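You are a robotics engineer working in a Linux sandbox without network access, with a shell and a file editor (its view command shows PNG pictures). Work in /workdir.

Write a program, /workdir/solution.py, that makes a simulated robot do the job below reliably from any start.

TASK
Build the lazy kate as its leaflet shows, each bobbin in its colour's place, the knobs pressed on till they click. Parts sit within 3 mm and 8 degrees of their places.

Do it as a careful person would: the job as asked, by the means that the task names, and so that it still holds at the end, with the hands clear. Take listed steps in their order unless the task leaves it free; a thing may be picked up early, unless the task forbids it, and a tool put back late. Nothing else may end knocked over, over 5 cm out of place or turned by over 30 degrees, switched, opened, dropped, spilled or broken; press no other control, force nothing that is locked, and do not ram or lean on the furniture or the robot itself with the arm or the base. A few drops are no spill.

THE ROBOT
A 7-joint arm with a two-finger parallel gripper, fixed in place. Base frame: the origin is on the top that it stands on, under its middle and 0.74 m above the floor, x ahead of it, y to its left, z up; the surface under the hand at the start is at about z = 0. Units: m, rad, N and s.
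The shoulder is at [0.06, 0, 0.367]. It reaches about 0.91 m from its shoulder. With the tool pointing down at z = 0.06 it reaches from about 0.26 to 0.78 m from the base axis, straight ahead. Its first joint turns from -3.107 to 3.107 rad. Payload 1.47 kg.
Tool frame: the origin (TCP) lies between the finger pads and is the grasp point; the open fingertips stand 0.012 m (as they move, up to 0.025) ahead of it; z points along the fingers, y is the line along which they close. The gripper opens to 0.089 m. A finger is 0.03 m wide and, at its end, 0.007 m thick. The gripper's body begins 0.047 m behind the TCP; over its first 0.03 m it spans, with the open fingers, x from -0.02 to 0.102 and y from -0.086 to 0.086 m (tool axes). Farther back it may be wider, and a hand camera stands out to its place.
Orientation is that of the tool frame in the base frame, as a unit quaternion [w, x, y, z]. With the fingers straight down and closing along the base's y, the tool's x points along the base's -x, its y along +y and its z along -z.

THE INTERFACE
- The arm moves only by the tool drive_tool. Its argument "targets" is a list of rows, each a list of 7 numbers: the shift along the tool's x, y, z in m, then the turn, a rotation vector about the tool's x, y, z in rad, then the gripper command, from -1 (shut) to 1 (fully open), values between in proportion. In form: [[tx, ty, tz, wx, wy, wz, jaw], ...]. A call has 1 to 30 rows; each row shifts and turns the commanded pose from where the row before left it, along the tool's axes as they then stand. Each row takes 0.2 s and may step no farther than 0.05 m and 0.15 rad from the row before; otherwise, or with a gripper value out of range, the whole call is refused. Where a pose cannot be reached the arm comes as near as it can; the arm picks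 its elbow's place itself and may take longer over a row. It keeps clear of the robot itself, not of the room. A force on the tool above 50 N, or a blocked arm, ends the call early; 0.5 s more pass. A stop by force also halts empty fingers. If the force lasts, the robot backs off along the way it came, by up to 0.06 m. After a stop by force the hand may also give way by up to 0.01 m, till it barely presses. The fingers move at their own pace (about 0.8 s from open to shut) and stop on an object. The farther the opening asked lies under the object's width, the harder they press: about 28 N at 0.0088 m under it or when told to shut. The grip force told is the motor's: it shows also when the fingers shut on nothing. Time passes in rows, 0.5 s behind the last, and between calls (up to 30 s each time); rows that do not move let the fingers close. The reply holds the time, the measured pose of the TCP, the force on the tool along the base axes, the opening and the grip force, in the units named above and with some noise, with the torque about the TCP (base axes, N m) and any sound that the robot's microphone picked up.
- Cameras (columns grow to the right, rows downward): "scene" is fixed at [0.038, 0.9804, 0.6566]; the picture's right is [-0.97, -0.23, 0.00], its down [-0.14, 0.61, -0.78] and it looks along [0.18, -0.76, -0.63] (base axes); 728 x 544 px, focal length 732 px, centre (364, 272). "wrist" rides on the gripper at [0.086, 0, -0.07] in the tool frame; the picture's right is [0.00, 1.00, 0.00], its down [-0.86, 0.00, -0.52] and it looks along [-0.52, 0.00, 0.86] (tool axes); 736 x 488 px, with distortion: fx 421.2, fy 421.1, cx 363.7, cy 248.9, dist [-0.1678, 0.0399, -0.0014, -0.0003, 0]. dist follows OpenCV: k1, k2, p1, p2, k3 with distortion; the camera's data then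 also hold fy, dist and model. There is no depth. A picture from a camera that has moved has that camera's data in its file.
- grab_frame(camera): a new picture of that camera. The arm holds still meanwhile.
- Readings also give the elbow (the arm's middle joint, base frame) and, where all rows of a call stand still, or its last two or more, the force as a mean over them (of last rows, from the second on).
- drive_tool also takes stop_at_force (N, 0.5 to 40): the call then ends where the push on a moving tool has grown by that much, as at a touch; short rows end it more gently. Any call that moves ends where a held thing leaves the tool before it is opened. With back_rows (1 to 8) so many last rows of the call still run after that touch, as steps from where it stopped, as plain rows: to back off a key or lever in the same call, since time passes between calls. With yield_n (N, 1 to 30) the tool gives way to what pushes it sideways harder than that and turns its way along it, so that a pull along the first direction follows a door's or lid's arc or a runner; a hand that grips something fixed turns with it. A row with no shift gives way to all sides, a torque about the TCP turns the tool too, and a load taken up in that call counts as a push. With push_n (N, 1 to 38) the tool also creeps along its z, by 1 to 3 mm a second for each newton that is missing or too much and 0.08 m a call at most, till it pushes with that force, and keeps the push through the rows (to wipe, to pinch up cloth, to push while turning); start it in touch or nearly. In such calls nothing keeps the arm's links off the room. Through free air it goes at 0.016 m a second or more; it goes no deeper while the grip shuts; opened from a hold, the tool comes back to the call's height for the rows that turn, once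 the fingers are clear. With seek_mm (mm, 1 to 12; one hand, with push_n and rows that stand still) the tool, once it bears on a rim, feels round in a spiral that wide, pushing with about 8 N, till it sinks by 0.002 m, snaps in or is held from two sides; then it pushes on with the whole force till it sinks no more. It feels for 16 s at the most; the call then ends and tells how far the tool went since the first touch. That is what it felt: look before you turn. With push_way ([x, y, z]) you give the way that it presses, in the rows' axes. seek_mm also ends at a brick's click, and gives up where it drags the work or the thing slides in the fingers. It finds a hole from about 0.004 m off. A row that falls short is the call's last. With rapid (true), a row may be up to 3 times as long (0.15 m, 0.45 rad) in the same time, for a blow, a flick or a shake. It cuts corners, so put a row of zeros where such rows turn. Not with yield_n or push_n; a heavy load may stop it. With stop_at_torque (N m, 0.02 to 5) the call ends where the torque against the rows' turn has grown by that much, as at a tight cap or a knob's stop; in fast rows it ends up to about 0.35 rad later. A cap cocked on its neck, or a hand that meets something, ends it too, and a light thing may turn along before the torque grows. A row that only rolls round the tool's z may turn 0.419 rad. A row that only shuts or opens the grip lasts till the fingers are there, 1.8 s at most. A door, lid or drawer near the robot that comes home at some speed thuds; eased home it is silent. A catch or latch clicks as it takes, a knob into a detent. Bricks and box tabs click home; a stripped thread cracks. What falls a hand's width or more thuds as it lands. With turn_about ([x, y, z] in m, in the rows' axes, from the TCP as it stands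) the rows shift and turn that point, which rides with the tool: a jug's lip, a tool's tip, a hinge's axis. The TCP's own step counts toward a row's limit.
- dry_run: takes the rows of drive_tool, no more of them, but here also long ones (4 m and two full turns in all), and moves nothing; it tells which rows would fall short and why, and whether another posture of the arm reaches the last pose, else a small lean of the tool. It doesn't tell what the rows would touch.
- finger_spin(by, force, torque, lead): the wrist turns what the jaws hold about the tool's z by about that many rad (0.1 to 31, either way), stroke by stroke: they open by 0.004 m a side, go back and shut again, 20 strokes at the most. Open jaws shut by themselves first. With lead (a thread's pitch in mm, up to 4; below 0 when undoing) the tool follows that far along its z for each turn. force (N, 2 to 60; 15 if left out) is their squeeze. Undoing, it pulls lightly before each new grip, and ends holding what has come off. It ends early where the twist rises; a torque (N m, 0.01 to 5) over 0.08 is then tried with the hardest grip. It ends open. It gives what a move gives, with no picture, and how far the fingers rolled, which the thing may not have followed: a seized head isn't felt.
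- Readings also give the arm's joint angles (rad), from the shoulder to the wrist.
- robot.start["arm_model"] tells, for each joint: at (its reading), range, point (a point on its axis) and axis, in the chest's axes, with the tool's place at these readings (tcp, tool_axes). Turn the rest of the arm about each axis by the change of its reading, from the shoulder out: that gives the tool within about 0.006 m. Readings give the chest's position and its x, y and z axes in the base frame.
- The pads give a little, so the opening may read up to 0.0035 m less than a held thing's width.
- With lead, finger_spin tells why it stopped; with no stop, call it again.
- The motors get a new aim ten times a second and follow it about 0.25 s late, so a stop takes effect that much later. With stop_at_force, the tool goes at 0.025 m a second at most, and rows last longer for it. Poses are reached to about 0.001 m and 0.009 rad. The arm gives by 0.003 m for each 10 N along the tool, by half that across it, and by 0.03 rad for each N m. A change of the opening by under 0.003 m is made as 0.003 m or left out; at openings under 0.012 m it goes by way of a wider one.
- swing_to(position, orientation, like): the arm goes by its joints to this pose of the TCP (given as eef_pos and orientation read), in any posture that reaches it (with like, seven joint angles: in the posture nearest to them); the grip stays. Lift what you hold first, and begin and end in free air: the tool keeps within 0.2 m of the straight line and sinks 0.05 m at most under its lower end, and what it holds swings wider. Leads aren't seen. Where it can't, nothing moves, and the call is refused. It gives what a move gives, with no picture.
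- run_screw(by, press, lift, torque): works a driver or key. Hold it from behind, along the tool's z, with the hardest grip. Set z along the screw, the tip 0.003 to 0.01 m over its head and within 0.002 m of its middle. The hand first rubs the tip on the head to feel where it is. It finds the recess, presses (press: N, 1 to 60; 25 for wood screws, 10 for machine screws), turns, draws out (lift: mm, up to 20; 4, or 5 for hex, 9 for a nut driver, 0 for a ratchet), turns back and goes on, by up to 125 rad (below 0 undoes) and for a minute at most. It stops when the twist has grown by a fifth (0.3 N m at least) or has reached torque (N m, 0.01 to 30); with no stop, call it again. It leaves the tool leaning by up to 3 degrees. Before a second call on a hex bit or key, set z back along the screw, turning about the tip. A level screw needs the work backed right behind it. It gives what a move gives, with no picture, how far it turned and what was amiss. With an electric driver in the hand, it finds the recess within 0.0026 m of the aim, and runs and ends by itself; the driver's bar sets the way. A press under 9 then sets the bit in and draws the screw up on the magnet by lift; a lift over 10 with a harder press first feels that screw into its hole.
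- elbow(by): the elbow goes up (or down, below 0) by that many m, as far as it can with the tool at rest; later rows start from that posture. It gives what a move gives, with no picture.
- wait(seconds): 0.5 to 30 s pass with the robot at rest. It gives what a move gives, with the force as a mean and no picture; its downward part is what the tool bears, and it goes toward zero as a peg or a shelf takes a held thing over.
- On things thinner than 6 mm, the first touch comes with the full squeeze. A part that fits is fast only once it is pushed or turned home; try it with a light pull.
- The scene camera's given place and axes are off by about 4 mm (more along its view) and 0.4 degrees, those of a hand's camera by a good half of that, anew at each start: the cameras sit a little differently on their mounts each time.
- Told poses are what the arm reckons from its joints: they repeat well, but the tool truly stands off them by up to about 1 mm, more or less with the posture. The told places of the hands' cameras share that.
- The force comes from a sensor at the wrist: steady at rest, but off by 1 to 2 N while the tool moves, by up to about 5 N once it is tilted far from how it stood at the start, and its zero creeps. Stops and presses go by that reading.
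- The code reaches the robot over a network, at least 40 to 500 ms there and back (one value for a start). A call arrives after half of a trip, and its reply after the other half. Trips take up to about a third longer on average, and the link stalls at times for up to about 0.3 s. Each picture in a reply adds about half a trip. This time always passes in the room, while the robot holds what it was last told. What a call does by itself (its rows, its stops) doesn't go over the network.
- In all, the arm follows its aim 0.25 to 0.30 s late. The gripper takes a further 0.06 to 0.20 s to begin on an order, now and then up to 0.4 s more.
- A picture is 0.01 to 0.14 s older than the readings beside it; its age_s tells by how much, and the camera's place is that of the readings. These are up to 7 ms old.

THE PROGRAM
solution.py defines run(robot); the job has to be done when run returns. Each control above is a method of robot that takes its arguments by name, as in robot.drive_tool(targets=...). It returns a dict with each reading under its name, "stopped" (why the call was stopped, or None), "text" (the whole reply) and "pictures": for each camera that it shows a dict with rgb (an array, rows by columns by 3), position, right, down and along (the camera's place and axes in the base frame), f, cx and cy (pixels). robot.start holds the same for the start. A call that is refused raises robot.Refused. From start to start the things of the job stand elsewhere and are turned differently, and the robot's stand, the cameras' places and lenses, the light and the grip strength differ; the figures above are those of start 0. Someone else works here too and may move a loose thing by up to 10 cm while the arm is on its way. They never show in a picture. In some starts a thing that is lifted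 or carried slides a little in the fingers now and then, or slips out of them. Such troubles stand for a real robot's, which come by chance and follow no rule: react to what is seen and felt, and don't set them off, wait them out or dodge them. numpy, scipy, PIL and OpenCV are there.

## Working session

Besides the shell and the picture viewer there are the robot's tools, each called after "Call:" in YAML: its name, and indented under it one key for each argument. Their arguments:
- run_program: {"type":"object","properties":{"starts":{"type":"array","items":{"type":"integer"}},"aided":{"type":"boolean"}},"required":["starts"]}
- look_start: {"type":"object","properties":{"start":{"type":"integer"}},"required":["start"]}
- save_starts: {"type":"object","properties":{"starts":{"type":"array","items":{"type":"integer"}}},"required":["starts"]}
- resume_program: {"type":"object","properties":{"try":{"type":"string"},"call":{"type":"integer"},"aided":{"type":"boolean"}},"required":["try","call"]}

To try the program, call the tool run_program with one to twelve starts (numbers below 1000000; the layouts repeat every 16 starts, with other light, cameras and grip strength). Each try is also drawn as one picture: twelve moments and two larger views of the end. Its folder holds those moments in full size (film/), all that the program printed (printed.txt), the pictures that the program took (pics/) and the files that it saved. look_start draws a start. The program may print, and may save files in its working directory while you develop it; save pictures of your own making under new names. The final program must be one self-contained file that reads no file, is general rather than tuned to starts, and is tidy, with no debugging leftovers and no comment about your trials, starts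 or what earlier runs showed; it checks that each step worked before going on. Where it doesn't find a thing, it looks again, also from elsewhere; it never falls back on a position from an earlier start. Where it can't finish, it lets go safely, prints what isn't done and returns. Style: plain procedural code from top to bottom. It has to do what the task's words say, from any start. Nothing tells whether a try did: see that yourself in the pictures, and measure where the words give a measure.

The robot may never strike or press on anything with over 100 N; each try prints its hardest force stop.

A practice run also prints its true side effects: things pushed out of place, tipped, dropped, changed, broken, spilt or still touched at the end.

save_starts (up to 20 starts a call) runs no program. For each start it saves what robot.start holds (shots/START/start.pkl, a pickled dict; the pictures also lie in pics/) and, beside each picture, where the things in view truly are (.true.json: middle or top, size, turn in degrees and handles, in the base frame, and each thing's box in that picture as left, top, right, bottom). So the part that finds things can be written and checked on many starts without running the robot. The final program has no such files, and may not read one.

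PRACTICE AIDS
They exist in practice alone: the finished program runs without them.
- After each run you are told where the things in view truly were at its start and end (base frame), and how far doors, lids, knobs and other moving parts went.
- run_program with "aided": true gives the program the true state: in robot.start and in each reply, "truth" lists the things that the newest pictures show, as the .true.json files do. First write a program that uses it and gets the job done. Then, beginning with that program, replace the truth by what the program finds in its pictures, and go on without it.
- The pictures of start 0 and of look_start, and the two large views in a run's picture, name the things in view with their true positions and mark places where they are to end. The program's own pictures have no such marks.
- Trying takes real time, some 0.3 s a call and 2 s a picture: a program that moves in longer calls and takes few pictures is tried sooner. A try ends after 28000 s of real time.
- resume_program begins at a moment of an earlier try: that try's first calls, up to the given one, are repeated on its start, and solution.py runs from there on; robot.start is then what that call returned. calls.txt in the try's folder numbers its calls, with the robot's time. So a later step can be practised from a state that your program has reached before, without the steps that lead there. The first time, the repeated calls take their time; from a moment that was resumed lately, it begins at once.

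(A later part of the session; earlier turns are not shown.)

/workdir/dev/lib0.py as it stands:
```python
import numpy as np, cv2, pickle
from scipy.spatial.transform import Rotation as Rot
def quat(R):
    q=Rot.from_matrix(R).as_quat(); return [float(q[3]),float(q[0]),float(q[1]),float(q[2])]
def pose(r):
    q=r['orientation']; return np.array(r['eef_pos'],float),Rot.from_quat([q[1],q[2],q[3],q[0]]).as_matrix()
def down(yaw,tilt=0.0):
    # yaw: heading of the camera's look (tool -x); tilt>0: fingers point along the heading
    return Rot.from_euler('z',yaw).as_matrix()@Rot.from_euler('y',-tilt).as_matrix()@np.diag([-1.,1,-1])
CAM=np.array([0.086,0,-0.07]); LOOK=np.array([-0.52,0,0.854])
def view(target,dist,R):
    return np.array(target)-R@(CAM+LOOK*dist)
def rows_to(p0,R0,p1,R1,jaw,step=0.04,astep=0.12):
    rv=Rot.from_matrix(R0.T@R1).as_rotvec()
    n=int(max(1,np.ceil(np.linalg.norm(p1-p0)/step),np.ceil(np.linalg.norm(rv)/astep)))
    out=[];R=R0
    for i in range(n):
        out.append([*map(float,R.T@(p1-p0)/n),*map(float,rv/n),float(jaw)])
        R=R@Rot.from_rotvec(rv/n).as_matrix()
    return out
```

View /workdir/dev/a.png

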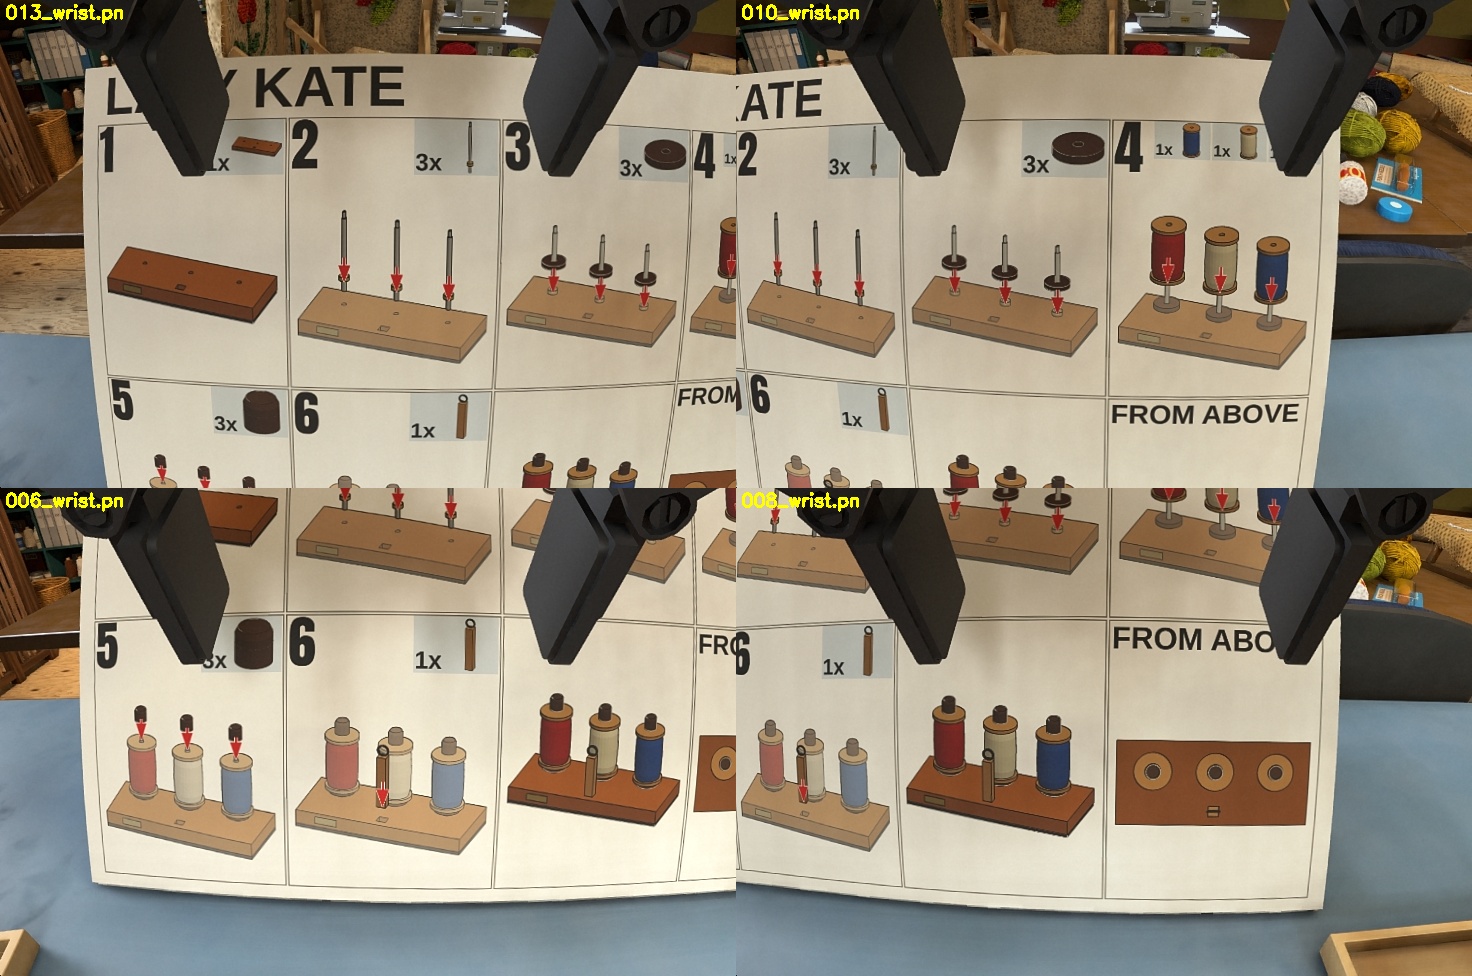

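View /workdir/dev/b.png

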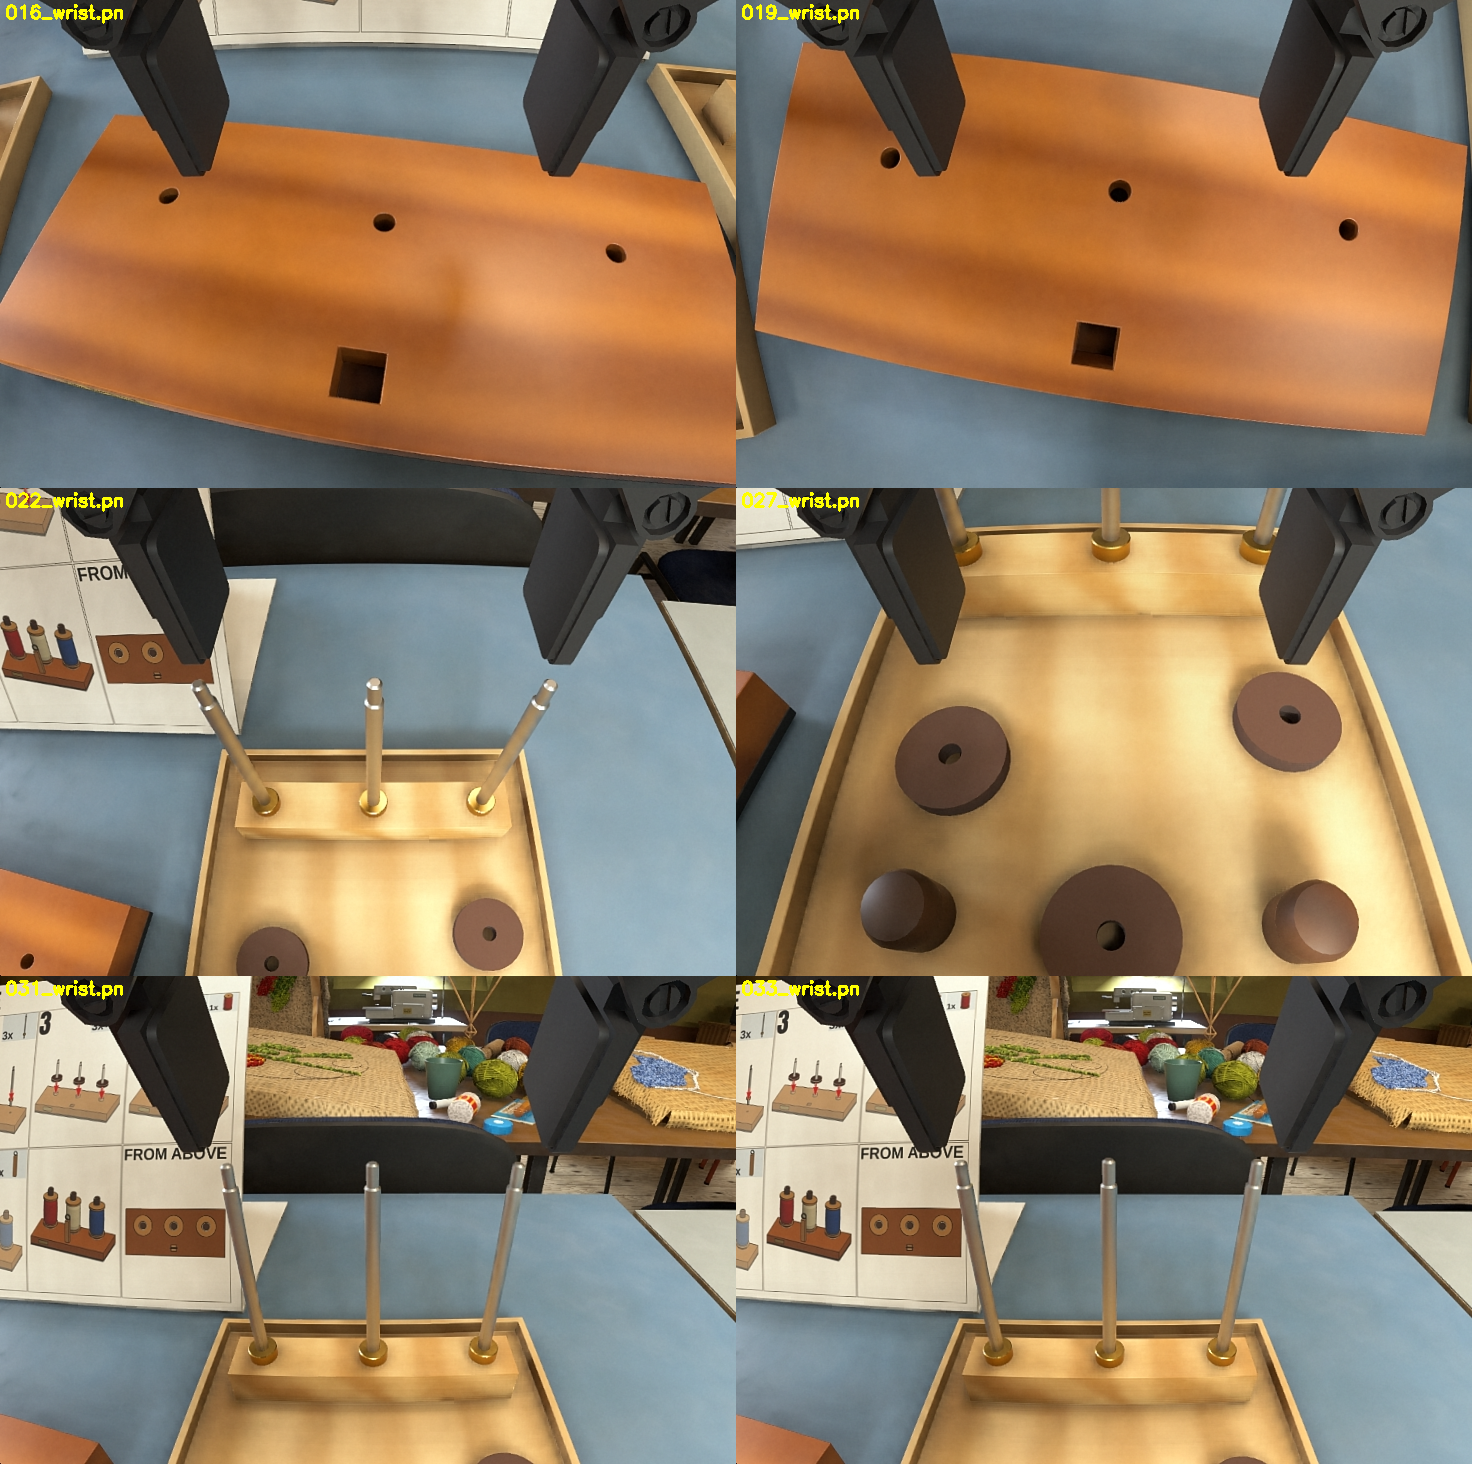

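View /workdir/dev/c.png

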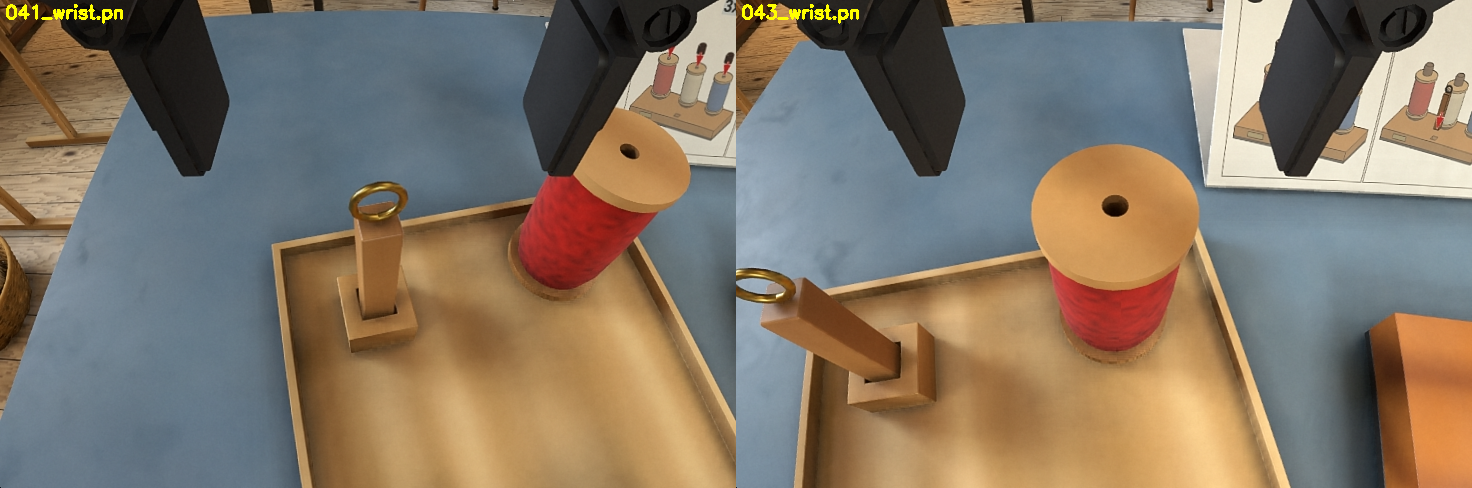

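```bash
cd /workdir && cat > dev/cam.py <<'E'
import numpy as np, cv2, json
def load(path):
    j=json.load(open(path.replace('.png','.json'))); j['rgb']=cv2.imread(path)[:,:,::-1].copy()
    return j
def frame(c):
    R=np.array([c['right'],c['down'],c['along']],float).T
    u,_,vt=np.linalg.svd(R); return np.array(c['position'],float),u@vt
def project(c,P):
    p,R=frame(c); q=(np.asarray(P,float)-p)@R
    x=q[...,0]/q[...,2]; y=q[...,1]/q[...,2]
    if 'dist' in c:
        k1,k2,p1,p2,k3=c['dist']; r2=x*x+y*y; s=1+k1*r2+k2*r2*r2+k3*r2**3
        x,y=x*s+2*p1*x*y+p2*(r2+2*x*x), y*s+p1*(r2+2*y*y)+2*p2*x*y
    return np.stack([c['cx']+c['f']*x,c['cy']+c.get('fy',c['f'])*y],-1)
def ray(c,uv):
    K=np.array([[c['f'],0,c['cx']],[0,c.get('fy',c['f']),c['cy']],[0,0,1]])
    n=cv2.undistortPointsIter(np.array(uv,float).reshape(-1,1,2),K,np.array(c.get('dist',[0]*5),float),None,None,(3,30,1e-9)).reshape(-1,2)
    return np.c_[n,np.ones(len(n))]@frame(c)[1].T
def onplane(c,uv,z):
    d=ray(c,uv); p=frame(c)[0]; return p+d*((z-p[2])/d[:,2])[:,None]
def ortho(c,centre,z,half,res,yaw=0):
    n=[int(round(h/res)) for h in half]
    a,b=np.meshgrid(np.arange(-n[0],n[0]+1)*res,np.arange(-n[1],n[1]+1)*res)
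    ca,sa=np.cos(yaw),np.sin(yaw)
    P=np.stack([centre[0]+ca*a+sa*b,centre[1]+sa*a-ca*b,a*0+z],-1)
    uv=project(c,P).astype(np.float32)
    return cv2.remap(c['rgb'],uv[...,0],uv[...,1],cv2.INTER_CUBIC)
E
cat > dev/t1.py <<'E'
import sys; sys.path.insert(0,'dev')
from cam import *
for n in ['016','019']:
    c=load(f'runs/003_start0/pics/{n}_wrist.png')
    im=ortho(c,[0.273,0.214],0.034,[0.16,0.07],0.00025,np.radians(-99))
    g=im[...,0].astype(float); bg=cv2.medianBlur(im[...,0],151)
    m=(g<0.62*bg).astype(np.uint8)
    k,l,st,ce=cv2.connectedComponentsWithStats(m)
    for i in range(1,k):
        if 300<st[i,4]<9000: print(n,(ce[i]-[640,280])*0.25,st[i,2:4]*0.25,np.sqrt(st[i,4]*4/np.pi)*.25)
    cv2.imwrite(f'dev/o{n}.png',im[...,::-1])
c=load('runs/003_start0/pics/031_wrist.png')
# rod side view in plane x=0.383
a,b=np.meshgrid(np.arange(-100,101)*0.0002,np.arange(850,50,-1)*0.0002)
P=np.stack([a*0+0.383,-0.094-a,b],-1); uv=project(c,P).astype(np.float32)
r1=cv2.remap(c['rgb'],uv[...,0],uv[...,1],cv2.INTER_CUBIC)
c=load('runs/003_start0/pics/022_wrist.png');uv=project(c,P).astype(np.float32)
r2=cv2.remap(c['rgb'],uv[...,0],uv[...,1],cv2.INTER_CUBIC)
c=load('runs/003_start0/pics/027_wrist.png');uv=project(c,P).astype(np.float32)
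r3=cv2.remap(c['rgb'],uv[...,0],uv[...,1],cv2.INTER_CUBIC)
d=ortho(c,[0.223,-0.093],0.014,[0.03,0.0399],0.0001)
c=load('runs/003_start0/pics/043_wrist.png')
e=ortho(c,[0.374,0.497],0.106,[0.032,0.0399],0.0001)
for r in (r1,r2,r3):
    for z in range(20,171,10):
        y=850-z*5; cv2.line(r,(0,y),(20,y),(255,0,0),1); cv2.putText(r,str(z),(22,y+4),0,0.35,(255,0,0))
cv2.imwrite('dev/a.png',np.hstack([r1[:799],r2[:799],r3[:799],d[:799,50:550],e[:799]])[...,::-1])
E
python3 dev/t1.py
```

```text
016 [-129.54038772  -63.90105008] [20.75 19.5 ] 7.018436783710572
016 [ 75.28881952 -59.42446084] [25.75 20.5 ] 18.722680421347246
016 [142.14349251 -65.42392322] [9.5  9.25] 9.218933756735217
016 [-86.23316563 -33.41918215] [24.  23.5] 17.5625248672306
016 [157.88859517 -33.92258308] [ 6.5  20.25] 7.2581186380092575
016 [150.87601863 -28.38533178] [ 5.   24.75] 8.26783212565235
016 [  1.93459459 -14.10135135] [8.5 8.5] 8.579578146972121
016 [ 95.18756937 -14.40122087] [8.5 8.5] 8.467544027809884
016 [-91.07843713 -13.54494712] [8.5  8.25] 8.229242266794767
016 [-155.4665088    34.09573748] [15.25 21.5 ] 7.668621223691735
016 [ 2.13426784 45.67261353] [16.5 16.5] 18.532575838029373
016 [-133.72140957   64.79787234] [11.75 17.  ] 5.4700209598571305
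019 [-139.47593372  -63.70213046] [28.75 12.25] 12.299462321941009
019 [-101.98607337  -64.36447011] [ 7.5 12.5] 7.653039857325812
019 [ 68.72695913 -41.51607654] [31.   38.75] 17.483050883869925
019 [-111.64967225  -61.79843409] [13.   11.25] 10.45274454067381
019 [-92.72529412 -37.43647059] [25.75 33.25] 5.815533114601598
019 [-72.27573751 -18.62454846] [20.75 36.  ] 16.25903934664155
019 [158.86789773 -15.26231061] [ 3.5  24.25] 6.4820448144285745
019 [ 95.83967675 -14.45411887] [8.75 8.75] 8.735833973500402
019 [  1.88394794 -14.20119306] [8.5  8.75] 8.565654018541943
019 [-91.75774732 -13.54737783] [8.25 8.  ] 8.171015764704538
019 [-158.56049822   52.625     ] [ 4.5 32.5] 6.687491234298748
019 [ 2.06528258 45.95213379] [16.5  16.75] 18.573323320065345
```

View /workdir/dev/a.png

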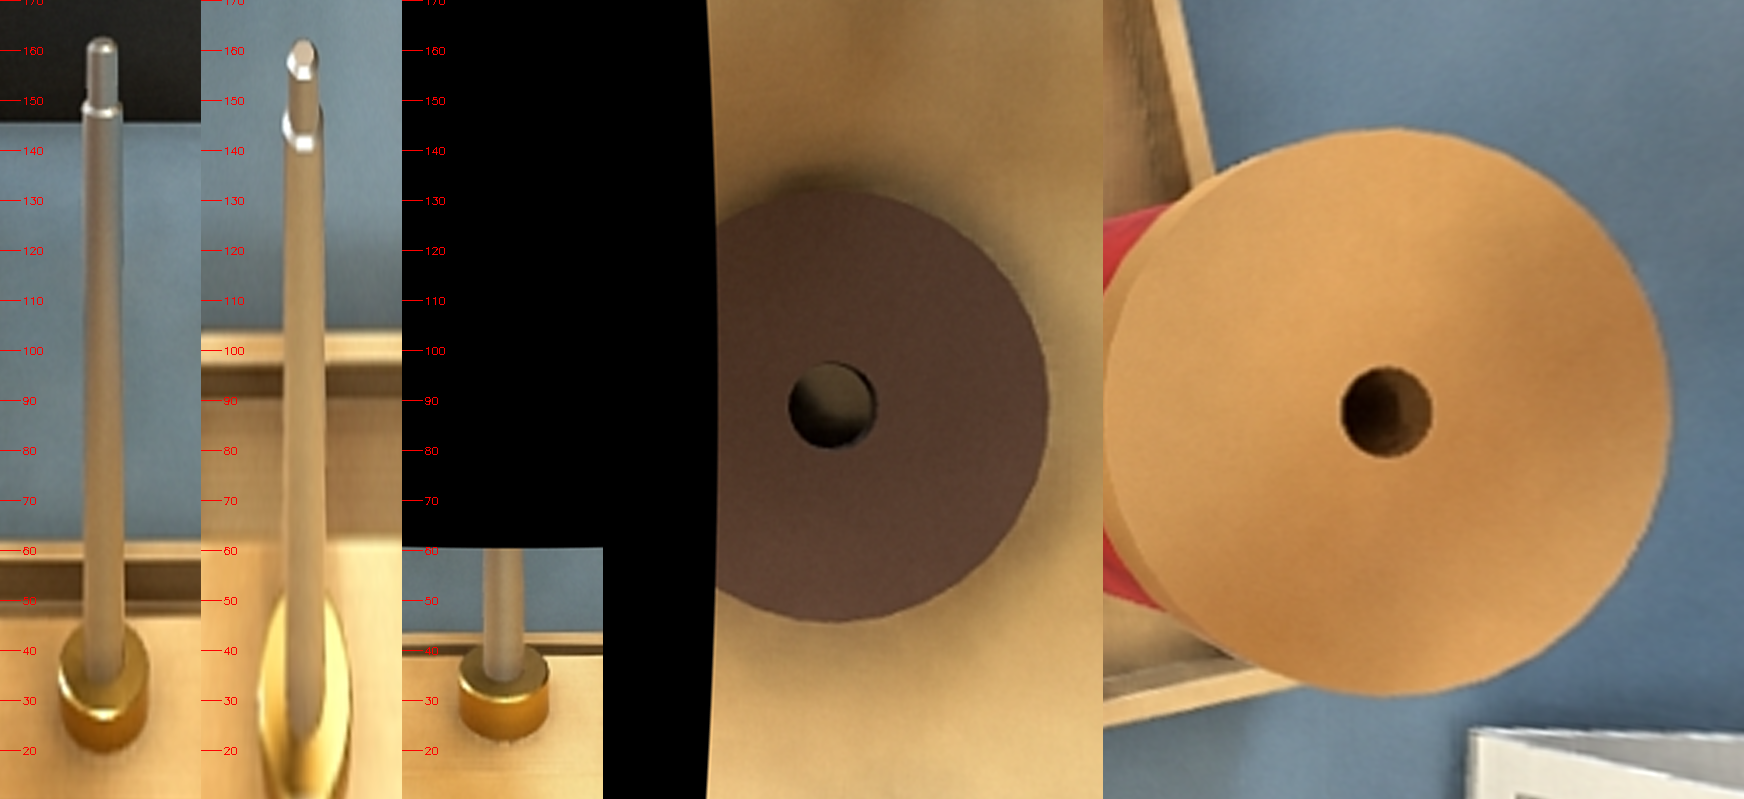

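```bash
cd /workdir && cat > dev/t2.py <<'E'
import sys; sys.path.insert(0,'dev')
from cam import *
from lib0 import *
ims=[]
for s in range(16):
    d=pickle.load(open(f'shots/{s}/start.pkl','rb'))
    p,R=pose(d); c=d['pictures']['wrist']; pc,Rc=frame(c)
    print(s,np.round((pc-p)@R*1000,2),np.round(Rot.from_matrix(R.T@Rc).as_euler('xyz',degrees=True),2),c['cx'],c['cy'],c['f'],c['fy'],c['dist'])
    im=c['rgb'][290:400,130:240]; im2=c['rgb'][290:400,490:600]
    im=np.hstack([im,im2]); im=cv2.resize(im,None,fx=1.7,fy=1.7); cv2.line(im,(0,37),(400,37),(255,0,0)); cv2.line(im,(88,0),(88,300),(255,0,0)); cv2.line(im,(88+187,0),(88+187,300),(255,0,0)); ims.append(im)
cv2.imwrite('dev/a.png',np.vstack([np.hstack(ims[i:i+4]) for i in range(0,16,4)])[...,::-1])
for s in [0,1,2]:
    print(pickle.load(open(f'shots/{s}/start.pkl','rb'))['arm_model'])
E
python3 dev/t2.py
```

```text
0 [ 87.3   0.4 -70.8] [-31.23  -0.1   89.94] 363.7 248.9 421.2 421.1 [-0.1678  0.0399 -0.0014 -0.0003  0.    ]
1 [ 84.     0.36 -71.1 ] [-31.07   0.16  90.04] 363.7 248.9 421.2 421.1 [-0.1678  0.0399 -0.0014 -0.0003  0.    ]
2 [ 85.5    2.07 -71.1 ] [-3.106e+01 -4.000e-02  9.000e+01] 363.7 248.9 421.2 421.1 [-0.1678  0.0399 -0.0014 -0.0003  0.    ]
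3 [ 87.1    0.76 -71.3 ] [-3.115e+01  8.000e-02  9.006e+01] 363.7 248.9 421.2 421.1 [-0.1678  0.0399 -0.0014 -0.0003  0.    ]
4 [ 86.6  -1.6 -71.2] [-31.09  -0.09  89.95] 363.7 248.9 421.2 421.1 [-0.1678  0.0399 -0.0014 -0.0003  0.    ]
5 [ 86.96  -0.2  -71.07] [-3.115e+01  2.000e-02  9.002e+01] 363.7 248.9 421.2 421.1 [-0.1678  0.0399 -0.0014 -0.0003  0.    ]
6 [ 85.06  -1.46 -70.97] [-3.111e+01 -4.000e-02  9.005e+01] 363.7 248.9 421.2 421.1 [-0.1678  0.0399 -0.0014 -0.0003  0.    ]
7 [ 85.1   1.5 -70.9] [-3.105e+01  1.000e-02  8.998e+01] 363.7 248.9 421.2 421.1 [-0.1678  0.0399 -0.0014 -0.0003  0.    ]
8 [ 85.1   1.  -70.9] [-3.113e+01  3.000e-02  8.998e+01] 363.7 248.9 421.2 421.1 [-0.1678  0.0399 -0.0014 -0.0003  0.    ]
9 [ 87.04   0.87 -71.03] [-3.122e+01 -3.000e-02  9.002e+01] 363.7 248.9 421.2 421.1 [-0.1678  0.0399 -0.0014 -0.0003  0.    ]
10 [ 86.74   0.36 -70.53] [-3.124e+01  7.000e-02  9.003e+01] 363.7 248.9 421.2 421.1 [-0.1678  0.0399 -0.0014 -0.0003  0.    ]
11 [ 85.    1.7 -71.3] [-3.118e+01  2.000e-02  8.997e+01] 363.7 248.9 421.2 421.1 [-0.1678  0.0399 -0.0014 -0.0003  0.    ]
12 [ 87.   -1.  -70.8] [-31.21  -0.    90.08] 363.7 248.9 421.2 421.1 [-0.1678  0.0399 -0.0014 -0.0003  0.    ]
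13 [ 84.7   1.2 -71. ] [-3.120e+01  3.000e-02  8.999e+01] 363.7 248.9 421.2 421.1 [-0.1678  0.0399 -0.0014 -0.0003  0.    ]
14 [ 86.86  -1.3  -71.07] [-3.110e+01  2.000e-02  8.997e+01] 363.7 248.9 421.2 421.1 [-0.1678  0.0399 -0.0014 -0.0003  0.    ]
15 [ 86.7    1.27 -71.3 ] [-3.125e+01  9.000e-02  9.006e+01] 363.7 248.9 421.2 421.1 [-0.1678  0.0399 -0.0014 -0.0003  0.    ]
{'at': [0.93096, -0.1672, 0.10559, 2.27032, 0.02025, 1.03795, -2.11674], 'range': [[-3.05433, 3.05433], [-2.02458, 2.05949], [-3.05433, 3.05433], [-0.05236, 3.15905], [-3.05433, 3.05433], [-1.65806, 3.10669], [-3.05433, 3.05433]], 'point': [[0.06, 0.0, 0.0], [0.06, 0.0, 0.0], [0.0309, -0.0391, 0.289], [0.0572, 0.0055, 0.2976], [0.2295, 0.292, 0.1903], [0.2295, 0.292, 0.1903], [0.2689, 0.3569, 0.0932]], 'axis': [[0.0, 0.0, 1.0], [-0.8022, 0.5971, 0.0], [-0.0993, -0.1335, 0.9861], [-0.8598, 0.5104, -0.0175], [0.4472, 0.7359, -0.5084], [-0.8546, 0.5193, 0.0], [-0.0002, -0.0004, -1.0]], 'slides': [False, False, False, False, False, False, False], 'tcp': [0.2689, 0.3569, -0.0566], 'tool_axes': [[-1.0, 0.0001, 0.0002], [0.0001, 1.0, -0.0004], [-0.0002, -0.0004, -1.0]]}
{'at': [1.76296, -0.41137, -1.34966, 2.2239, -0.46443, 1.06221, -2.46947], 'range': [[-3.05433, 3.05433], [-2.02458, 2.05949], [-3.05433, 3.05433], [-0.05236, 3.15905], [-3.05433, 3.05433], [-1.65806, 3.10669], [-3.05433, 3.05433]], 'point': [[0.06, 0.0, 0.0], [0.06, 0.0, 0.0], [0.0824, -0.115, 0.2686], [0.1306, -0.0949, 0.2732], [0.4128, 0.085, 0.1669], [0.4128, 0.085, 0.1669], [0.4723, 0.1322, 0.0698]], 'axis': [[0.0, 0.0, 1.0], [-0.9816, -0.1909, 0.0], [0.0764, -0.3926, 0.9166], [-0.386, 0.8359, 0.3902], [0.6838, 0.5431, -0.4873], [-0.6224, 0.7827, -0.0011], [0.0003, -0.0011, -1.0]], 'slides': [False, False, False, False, False, False, False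], 'tcp': [0.4724, 0.1321, -0.08], 'tool_axes': [[-1.0, 0.0003, -0.0003], [0.0003, 1.0, -0.0011], [0.0003, -0.0011, -1.0]]}
{'at': [-0.54123, 0.04992, 0.05777, 2.13558, -0.00367, 0.95627, 2.65918], 'range': [[-3.05433, 3.05433], [-2.02458, 2.05949], [-3.05433, 3.05433], [-0.05236, 3.15905], [-3.05433, 3.05433], [-1.65806, 3.10669], [-3.05433, 3.05433]], 'point': [[0.06, 0.0, 0.0], [0.06, 0.0, 0.0], [0.0725, -0.0075, 0.2927], [0.119, -0.0319, 0.2901], [0.4064, -0.1825, 0.1559], [0.4064, -0.1825, 0.1559], [0.4738, -0.2177, 0.0589]], 'axis': [[0.0, 0.0, 1.0], [0.5152, 0.8571, 0.0], [0.0428, -0.0257, 0.9988], [0.465, 0.8853, 0.0029], [0.7241, -0.3784, -0.5767], [0.4631, 0.8863, -0.0001], [-0.0001, -0.0001, -1.0]], 'slides': [False, False, False, False, False, False, False], 'tcp': [0.4738, -0.2177, -0.0909], 'tool_axes': [[-1.0, -0.0008, 0.0001], [-0.0008, 1.0, -0.0001], [-0.0001, -0.0001, -1.0]]}
```

View /workdir/dev/a.png

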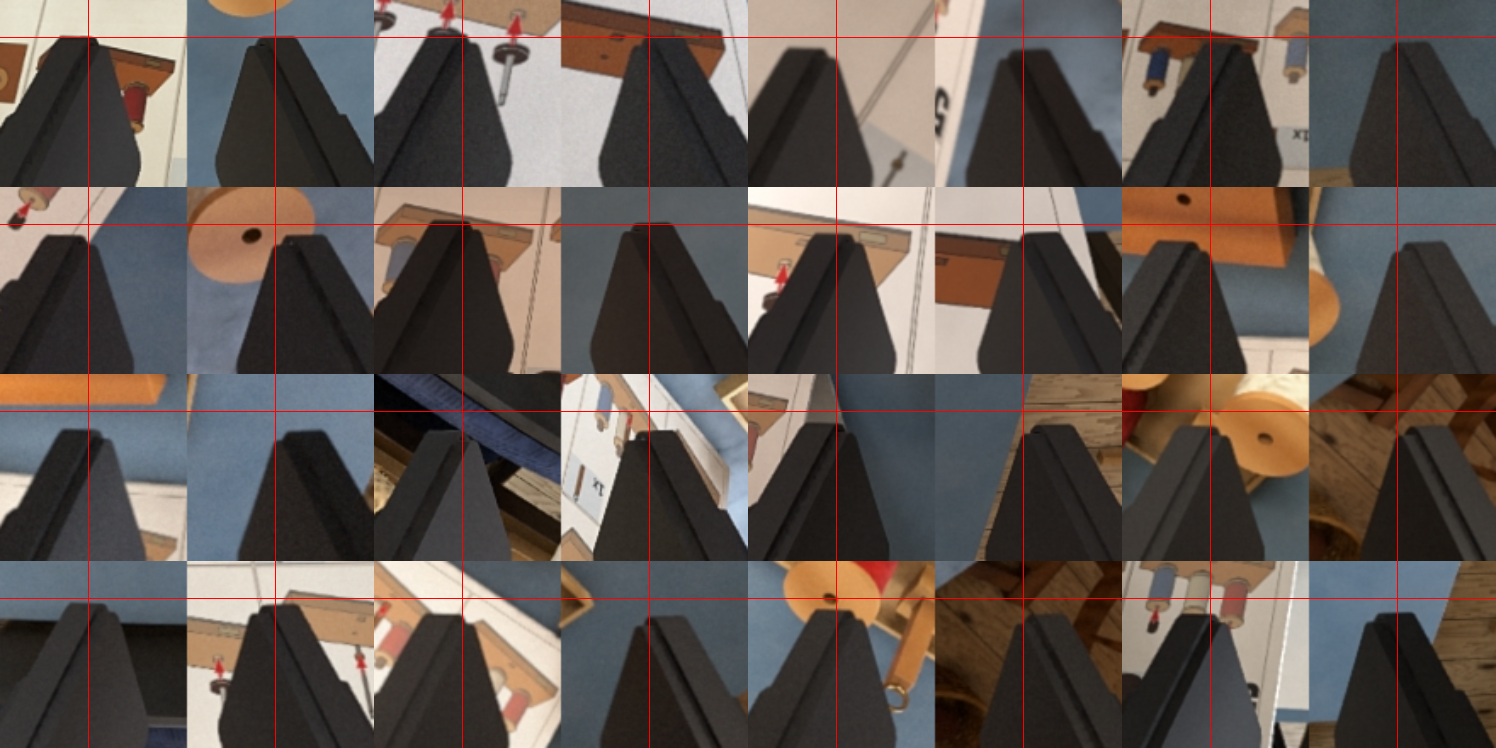

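```bash
cd /workdir && cat dev/lib0.py > solution.py && cat >> solution.py <<'E'
def run(robot):
    S={'r':robot.start}
    S['p'],S['R']=pose(robot.start)
    def show(tag):
        r=S['r'];p,R=pose(r)
        print(tag,r['time_s'],'err',np.round((p-S['p'])*1000,1),np.round(Rot.from_matrix(R@S['R'].T).as_rotvec()*1000),r['force'],r['joint angles'],r['gripper_width'],r['stopped'])
    def go(p,R,jaw=1,still=0,**k):
        rows=rows_to(S['p'],S['R'],np.array(p,float),R,jaw)+[[0,0,0,0,0,0,jaw]]*still
        for i in range(0,len(rows),30):
            S['r']=robot.drive_tool(targets=rows[i:i+30],**k)
        S['p'],S['R']=np.array(p,float),R
        show('go')
    def swing(p,R,like=None):
        k={} if like is None else {'like':like}
        S['r']=robot.swing_to(position=[float(v) for v in p],orientation=[round(v,6) for v in quat(R)],**k)
        S['p'],S['R']=np.array(p,float),R
        show('swing')
    def snap():
        return robot.grab_frame(camera='wrist')
    R=down(0)
    go([0.33,0.22,0.25],R)
    for i in range(3): go(S['p'],R)
    S['r']=robot.wait(seconds=2); show('wait')
    for i in range(6): go(S['p']+[0.0003,0,0],R)
    for i in range(6): go(S['p']+[-0.0003,0,0],R)
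    for i in range(4): go(S['p']+[0,0.0005,0],R)
    for i in range(4): go(S['p']+[0,-0.0005,0],R)
    for i in range(4): go(S['p']+[0,0,-0.0005],R)
    for i in range(4): go(S['p']+[0,0,0.0005],R)
    c=[0.28,0.214,0.034]
    for yaw,z,tilt in [(-9,.12,0),(-9,.22,0),(-55,.13,0),(-99,.15,0),(-145,.13,0),(-189,.12,0),(-189,.20,-15),(-235,.12,0),(-279,.15,0)]:
        R=down(np.radians(yaw),np.radians(tilt)); p=np.array([c[0],c[1],z])
        go(p,R,still=2); snap()
    go([0.30,0.214,0.30],R)
    swing([0.35,0.214,0.30],down(np.radians(180)),[0.6,0,0,2.2,0,1,0.6])
    go(S['p'],S['R']);go(S['p'],S['R'])
    go([0.25,0.25,0.08],S['R'],jaw=-1,still=5); snap()
    go([0.25,0.25,0.05],S['R'],jaw=-1,stop_at_force=3); print(S['r']['text'])
    S['p']=pose(S['r'])[0]
    go(S['p'],S['R'],jaw=-1,still=2);go(S['p'],S['R'],jaw=-1,still=2)
    go(S['p']+[0,0,0.005],S['R'],jaw=-1,still=2)
    go(S['p']+[0,0,0.05],S['R'],jaw=-1,still=2)
    for j in [-0.6,-0.3,0,0.5,1]:
        go(S['p'],S['R'],jaw=j); snap()
    robot.grab_frame(camera='scene')
    go([0.30,0.25,0.30],S['R'])
    for az in [60,20,-20,-60,-100]:
        a=np.radians(az); R=down(a+np.pi,np.radians(-20))
        swing([0.06+0.38*np.cos(a),0.38*np.sin(a),0.45],R,[a,0,0,2,0,1,0]); snap()
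    robot.grab_frame(camera='scene')
E
```

```text
(no output)
```

Call:
run_program:
  starts: [0]

```text
start 0: the program ran to its end; ended at 108 s after 85 calls; force stops 0; side effects: none; picture: runs/004_start0/film.png
truly, at the start (base frame, m): kate base middle [0.273, 0.214, 0.017], turned -99.0 degrees; bobbin rod middle [0.383, -0.024, 0.087], turned -90.0 degrees; leather brake disc middle [0.286, -0.032, 0.01], turned 82.0 degrees; plying bobbin middle [0.374, 0.497, 0.056], turned 43.0 degrees; bobbin rod middle [0.383, -0.094, 0.087], turned -90.0 degrees; leather brake disc middle [0.223, -0.093, 0.01], turned -88.0 degrees; plying bobbin middle [0.192, 0.581, 0.056], turned -93.0 degrees; bobbin rod middle [0.383, -0.164, 0.087], turned -90.0 degrees; leather brake disc middle [0.303, -0.166, 0.01], turned -90.0 degrees; plying bobbin middle [0.188, 0.484, 0.056], turned -68.0 degrees; yarn guide middle [0.337, 0.609, 0.068], turned -78.0 degrees; rod knob middle [0.228, -0.029, 0.019], turned -90.0 degrees; rod knob middle [0.224, -0.155, 0.019], turned 70.0 degrees; rod knob middle [0.16, -0.213, 0.013], turned -91.0 degrees; lazy kate tray middle [0.276, 0.533, 0.015], turned -78.0 degrees; lazy kate leaflet middle [0.554, 0.222, 0.133], turned -91.0 degrees
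truly, at the end (base frame, m): kate base middle [0.273, 0.214, 0.017], turned -99.0 degrees; bobbin rod middle [0.383, -0.024, 0.087], turned -90.0 degrees; leather brake disc middle [0.286, -0.032, 0.01], turned 82.0 degrees; plying bobbin middle [0.374, 0.497, 0.056], turned 43.0 degrees; bobbin rod middle [0.383, -0.094, 0.087], turned -90.0 degrees; leather brake disc middle [0.223, -0.093, 0.01], turned -88.0 degrees; plying bobbin middle [0.192, 0.581, 0.056], turned -93.0 degrees; bobbin rod middle [0.383, -0.164, 0.087], turned -90.0 degrees; leather brake disc middle [0.303, -0.166, 0.01], turned -90.0 degrees; plying bobbin middle [0.188, 0.484, 0.056], turned -68.0 degrees; yarn guide middle [0.337, 0.609, 0.068], turned -78.0 degrees; rod knob middle [0.228, -0.029, 0.019], turned -90.0 degrees; rod knob middle [0.224, -0.155, 0.019], turned 70.0 degrees; rod knob middle [0.16, -0.213, 0.013], turned -91.0 degrees
asked; the commanded pose now lies on the row's line, as far along as the tool got
time_s: 76.0
eef_pos: [0.2504, 0.2503, 0.0583]
orientation: [0.0, 1.0, 0.0, 0.001]
force: [0.2, -0.5, 1.6]
torque: [0.04, 0.1, -0.01]
gripper_width: 0.0
grip_force: 22.2
joint angles: [0.763, 0.258, 0.099, 2.775, -0.244, 0.112, 1.103]
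elbow: [0.1471, 0.0901, 0.637]
joints allow a turn about the tool's z of: [2.967, -4.887]
chest position: [0.0, -0.0002, 0.3671]
chest axes: [[1.0, 0.0, 0.0], [0.0, 1.0, 0.0], [0.0, 0.0, 1.0]]
stopped in row 1: the force on the tool changed by as much as was asked; the commanded pose now lies on the row's line, as far along as the tool got
go 77.4 err [-0.1 -0.2  0. ] [-0. -4.  0.] [0.5, -0.2, 0.4] [0.764, 0.258, 0.098, 2.775, -0.246, 0.11, 1.103] 0.0 None
go 78.9 err [-0.1 -0.2  0. ] [-0. -4.  0.] [0.4, -0.2, 0.1] [0.764, 0.258, 0.098, 2.775, -0.246, 0.11, 1.103] 0.0 None
go 80.3 err [-0.4  0.  -0.4] [-0. -4.  0.] [0.7, 0.0, 0.0] [0.749, 0.237, 0.115, 2.78, -0.234, 0.127, 1.094] 0.0 None
go 82.0 err [-0.4 -0.4  0.2] [-0. -4.  0.] [0.6, 0.0, 0.1] [0.651, 0.005, 0.269, 2.81, -0.012, 0.325, 0.93] 0.0 None
go 83.4 err [-1.3 -0.6  0.3] [-0. -4.  0.] [0.6, -0.1, 0.1] [0.653, 0.003, 0.269, 2.812, -0.01, 0.325, 0.932] 0.018 None
go 85.4 err [-1.4 -0.6  0.2] [-0. -4.  0.] [0.5, 0.0, -0.1] [0.653, 0.005, 0.269, 2.812, -0.01, 0.325, 0.932] 0.0308 None
go 87.3 err [-0.2 -0.5  0. ] [-0. -4.  0.] [0.6, -0.2, 0.0] [0.651, 0.007, 0.269, 2.808, -0.012, 0.325, 0.93] 0.0449 None
go 89.2 err [-0.2 -0.5  0. ] [-0. -4.  0.] [0.4, -0.2, -0.2] [0.651, 0.007, 0.269, 2.808, -0.012, 0.325, 0.93] 0.0669 None
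go 91.1 err [-0.2 -0.5  0. ] [-0. -4.  0.] [0.5, -0.3, 0.0] [0.651, 0.007, 0.269, 2.808, -0.012, 0.325, 0.93] 0.0889 None
go 93.9 err [-0.8 -1.1 -0.1] [ 2. -4.  0.] [0.4, -0.1, 0.2] [0.609, -0.403, 0.183, 2.512, 0.084, 1.026, 0.735] 0.0889 None
swing 95.8 err [-0.4  0.3  0.3] [ 2. -3.  3.] [0.6, 0.4, -0.4] [1.025, -0.618, 0.017, 2.354, 0.016, 1.054, -0.016] 0.0889 None
swing 98.8 err [0.  0.6 0. ] [ 0.  0. -2.] [0.4, 0.1, -0.2] [0.344, -0.616, 0.007, 2.354, 0.003, 1.054, 0.0] 0.0889 None
swing 101.1 err [-0.7  0.2 -0.4] [ 4. -3.  1.] [0.5, -0.1, 0.4] [-0.34, -0.62, -0.009, 2.358, 0.0, 1.052, -0.002] 0.0889 None
swing 104.2 err [ 0.4  0.6 -0.2] [ 0.  0. -4.] [0.4, -0.5, 0.8] [-1.042, -0.616, -0.002, 2.353, -0.005, 1.058, 0.009] 0.0889 None
swing 106.6 err [-0.3  0.5  0.1] [ 2. -3.  1.] [0.4, -0.7, 0.6] [-1.696, -0.618, -0.038, 2.353, -0.026, 1.058, 0.021] 0.0889 None
```

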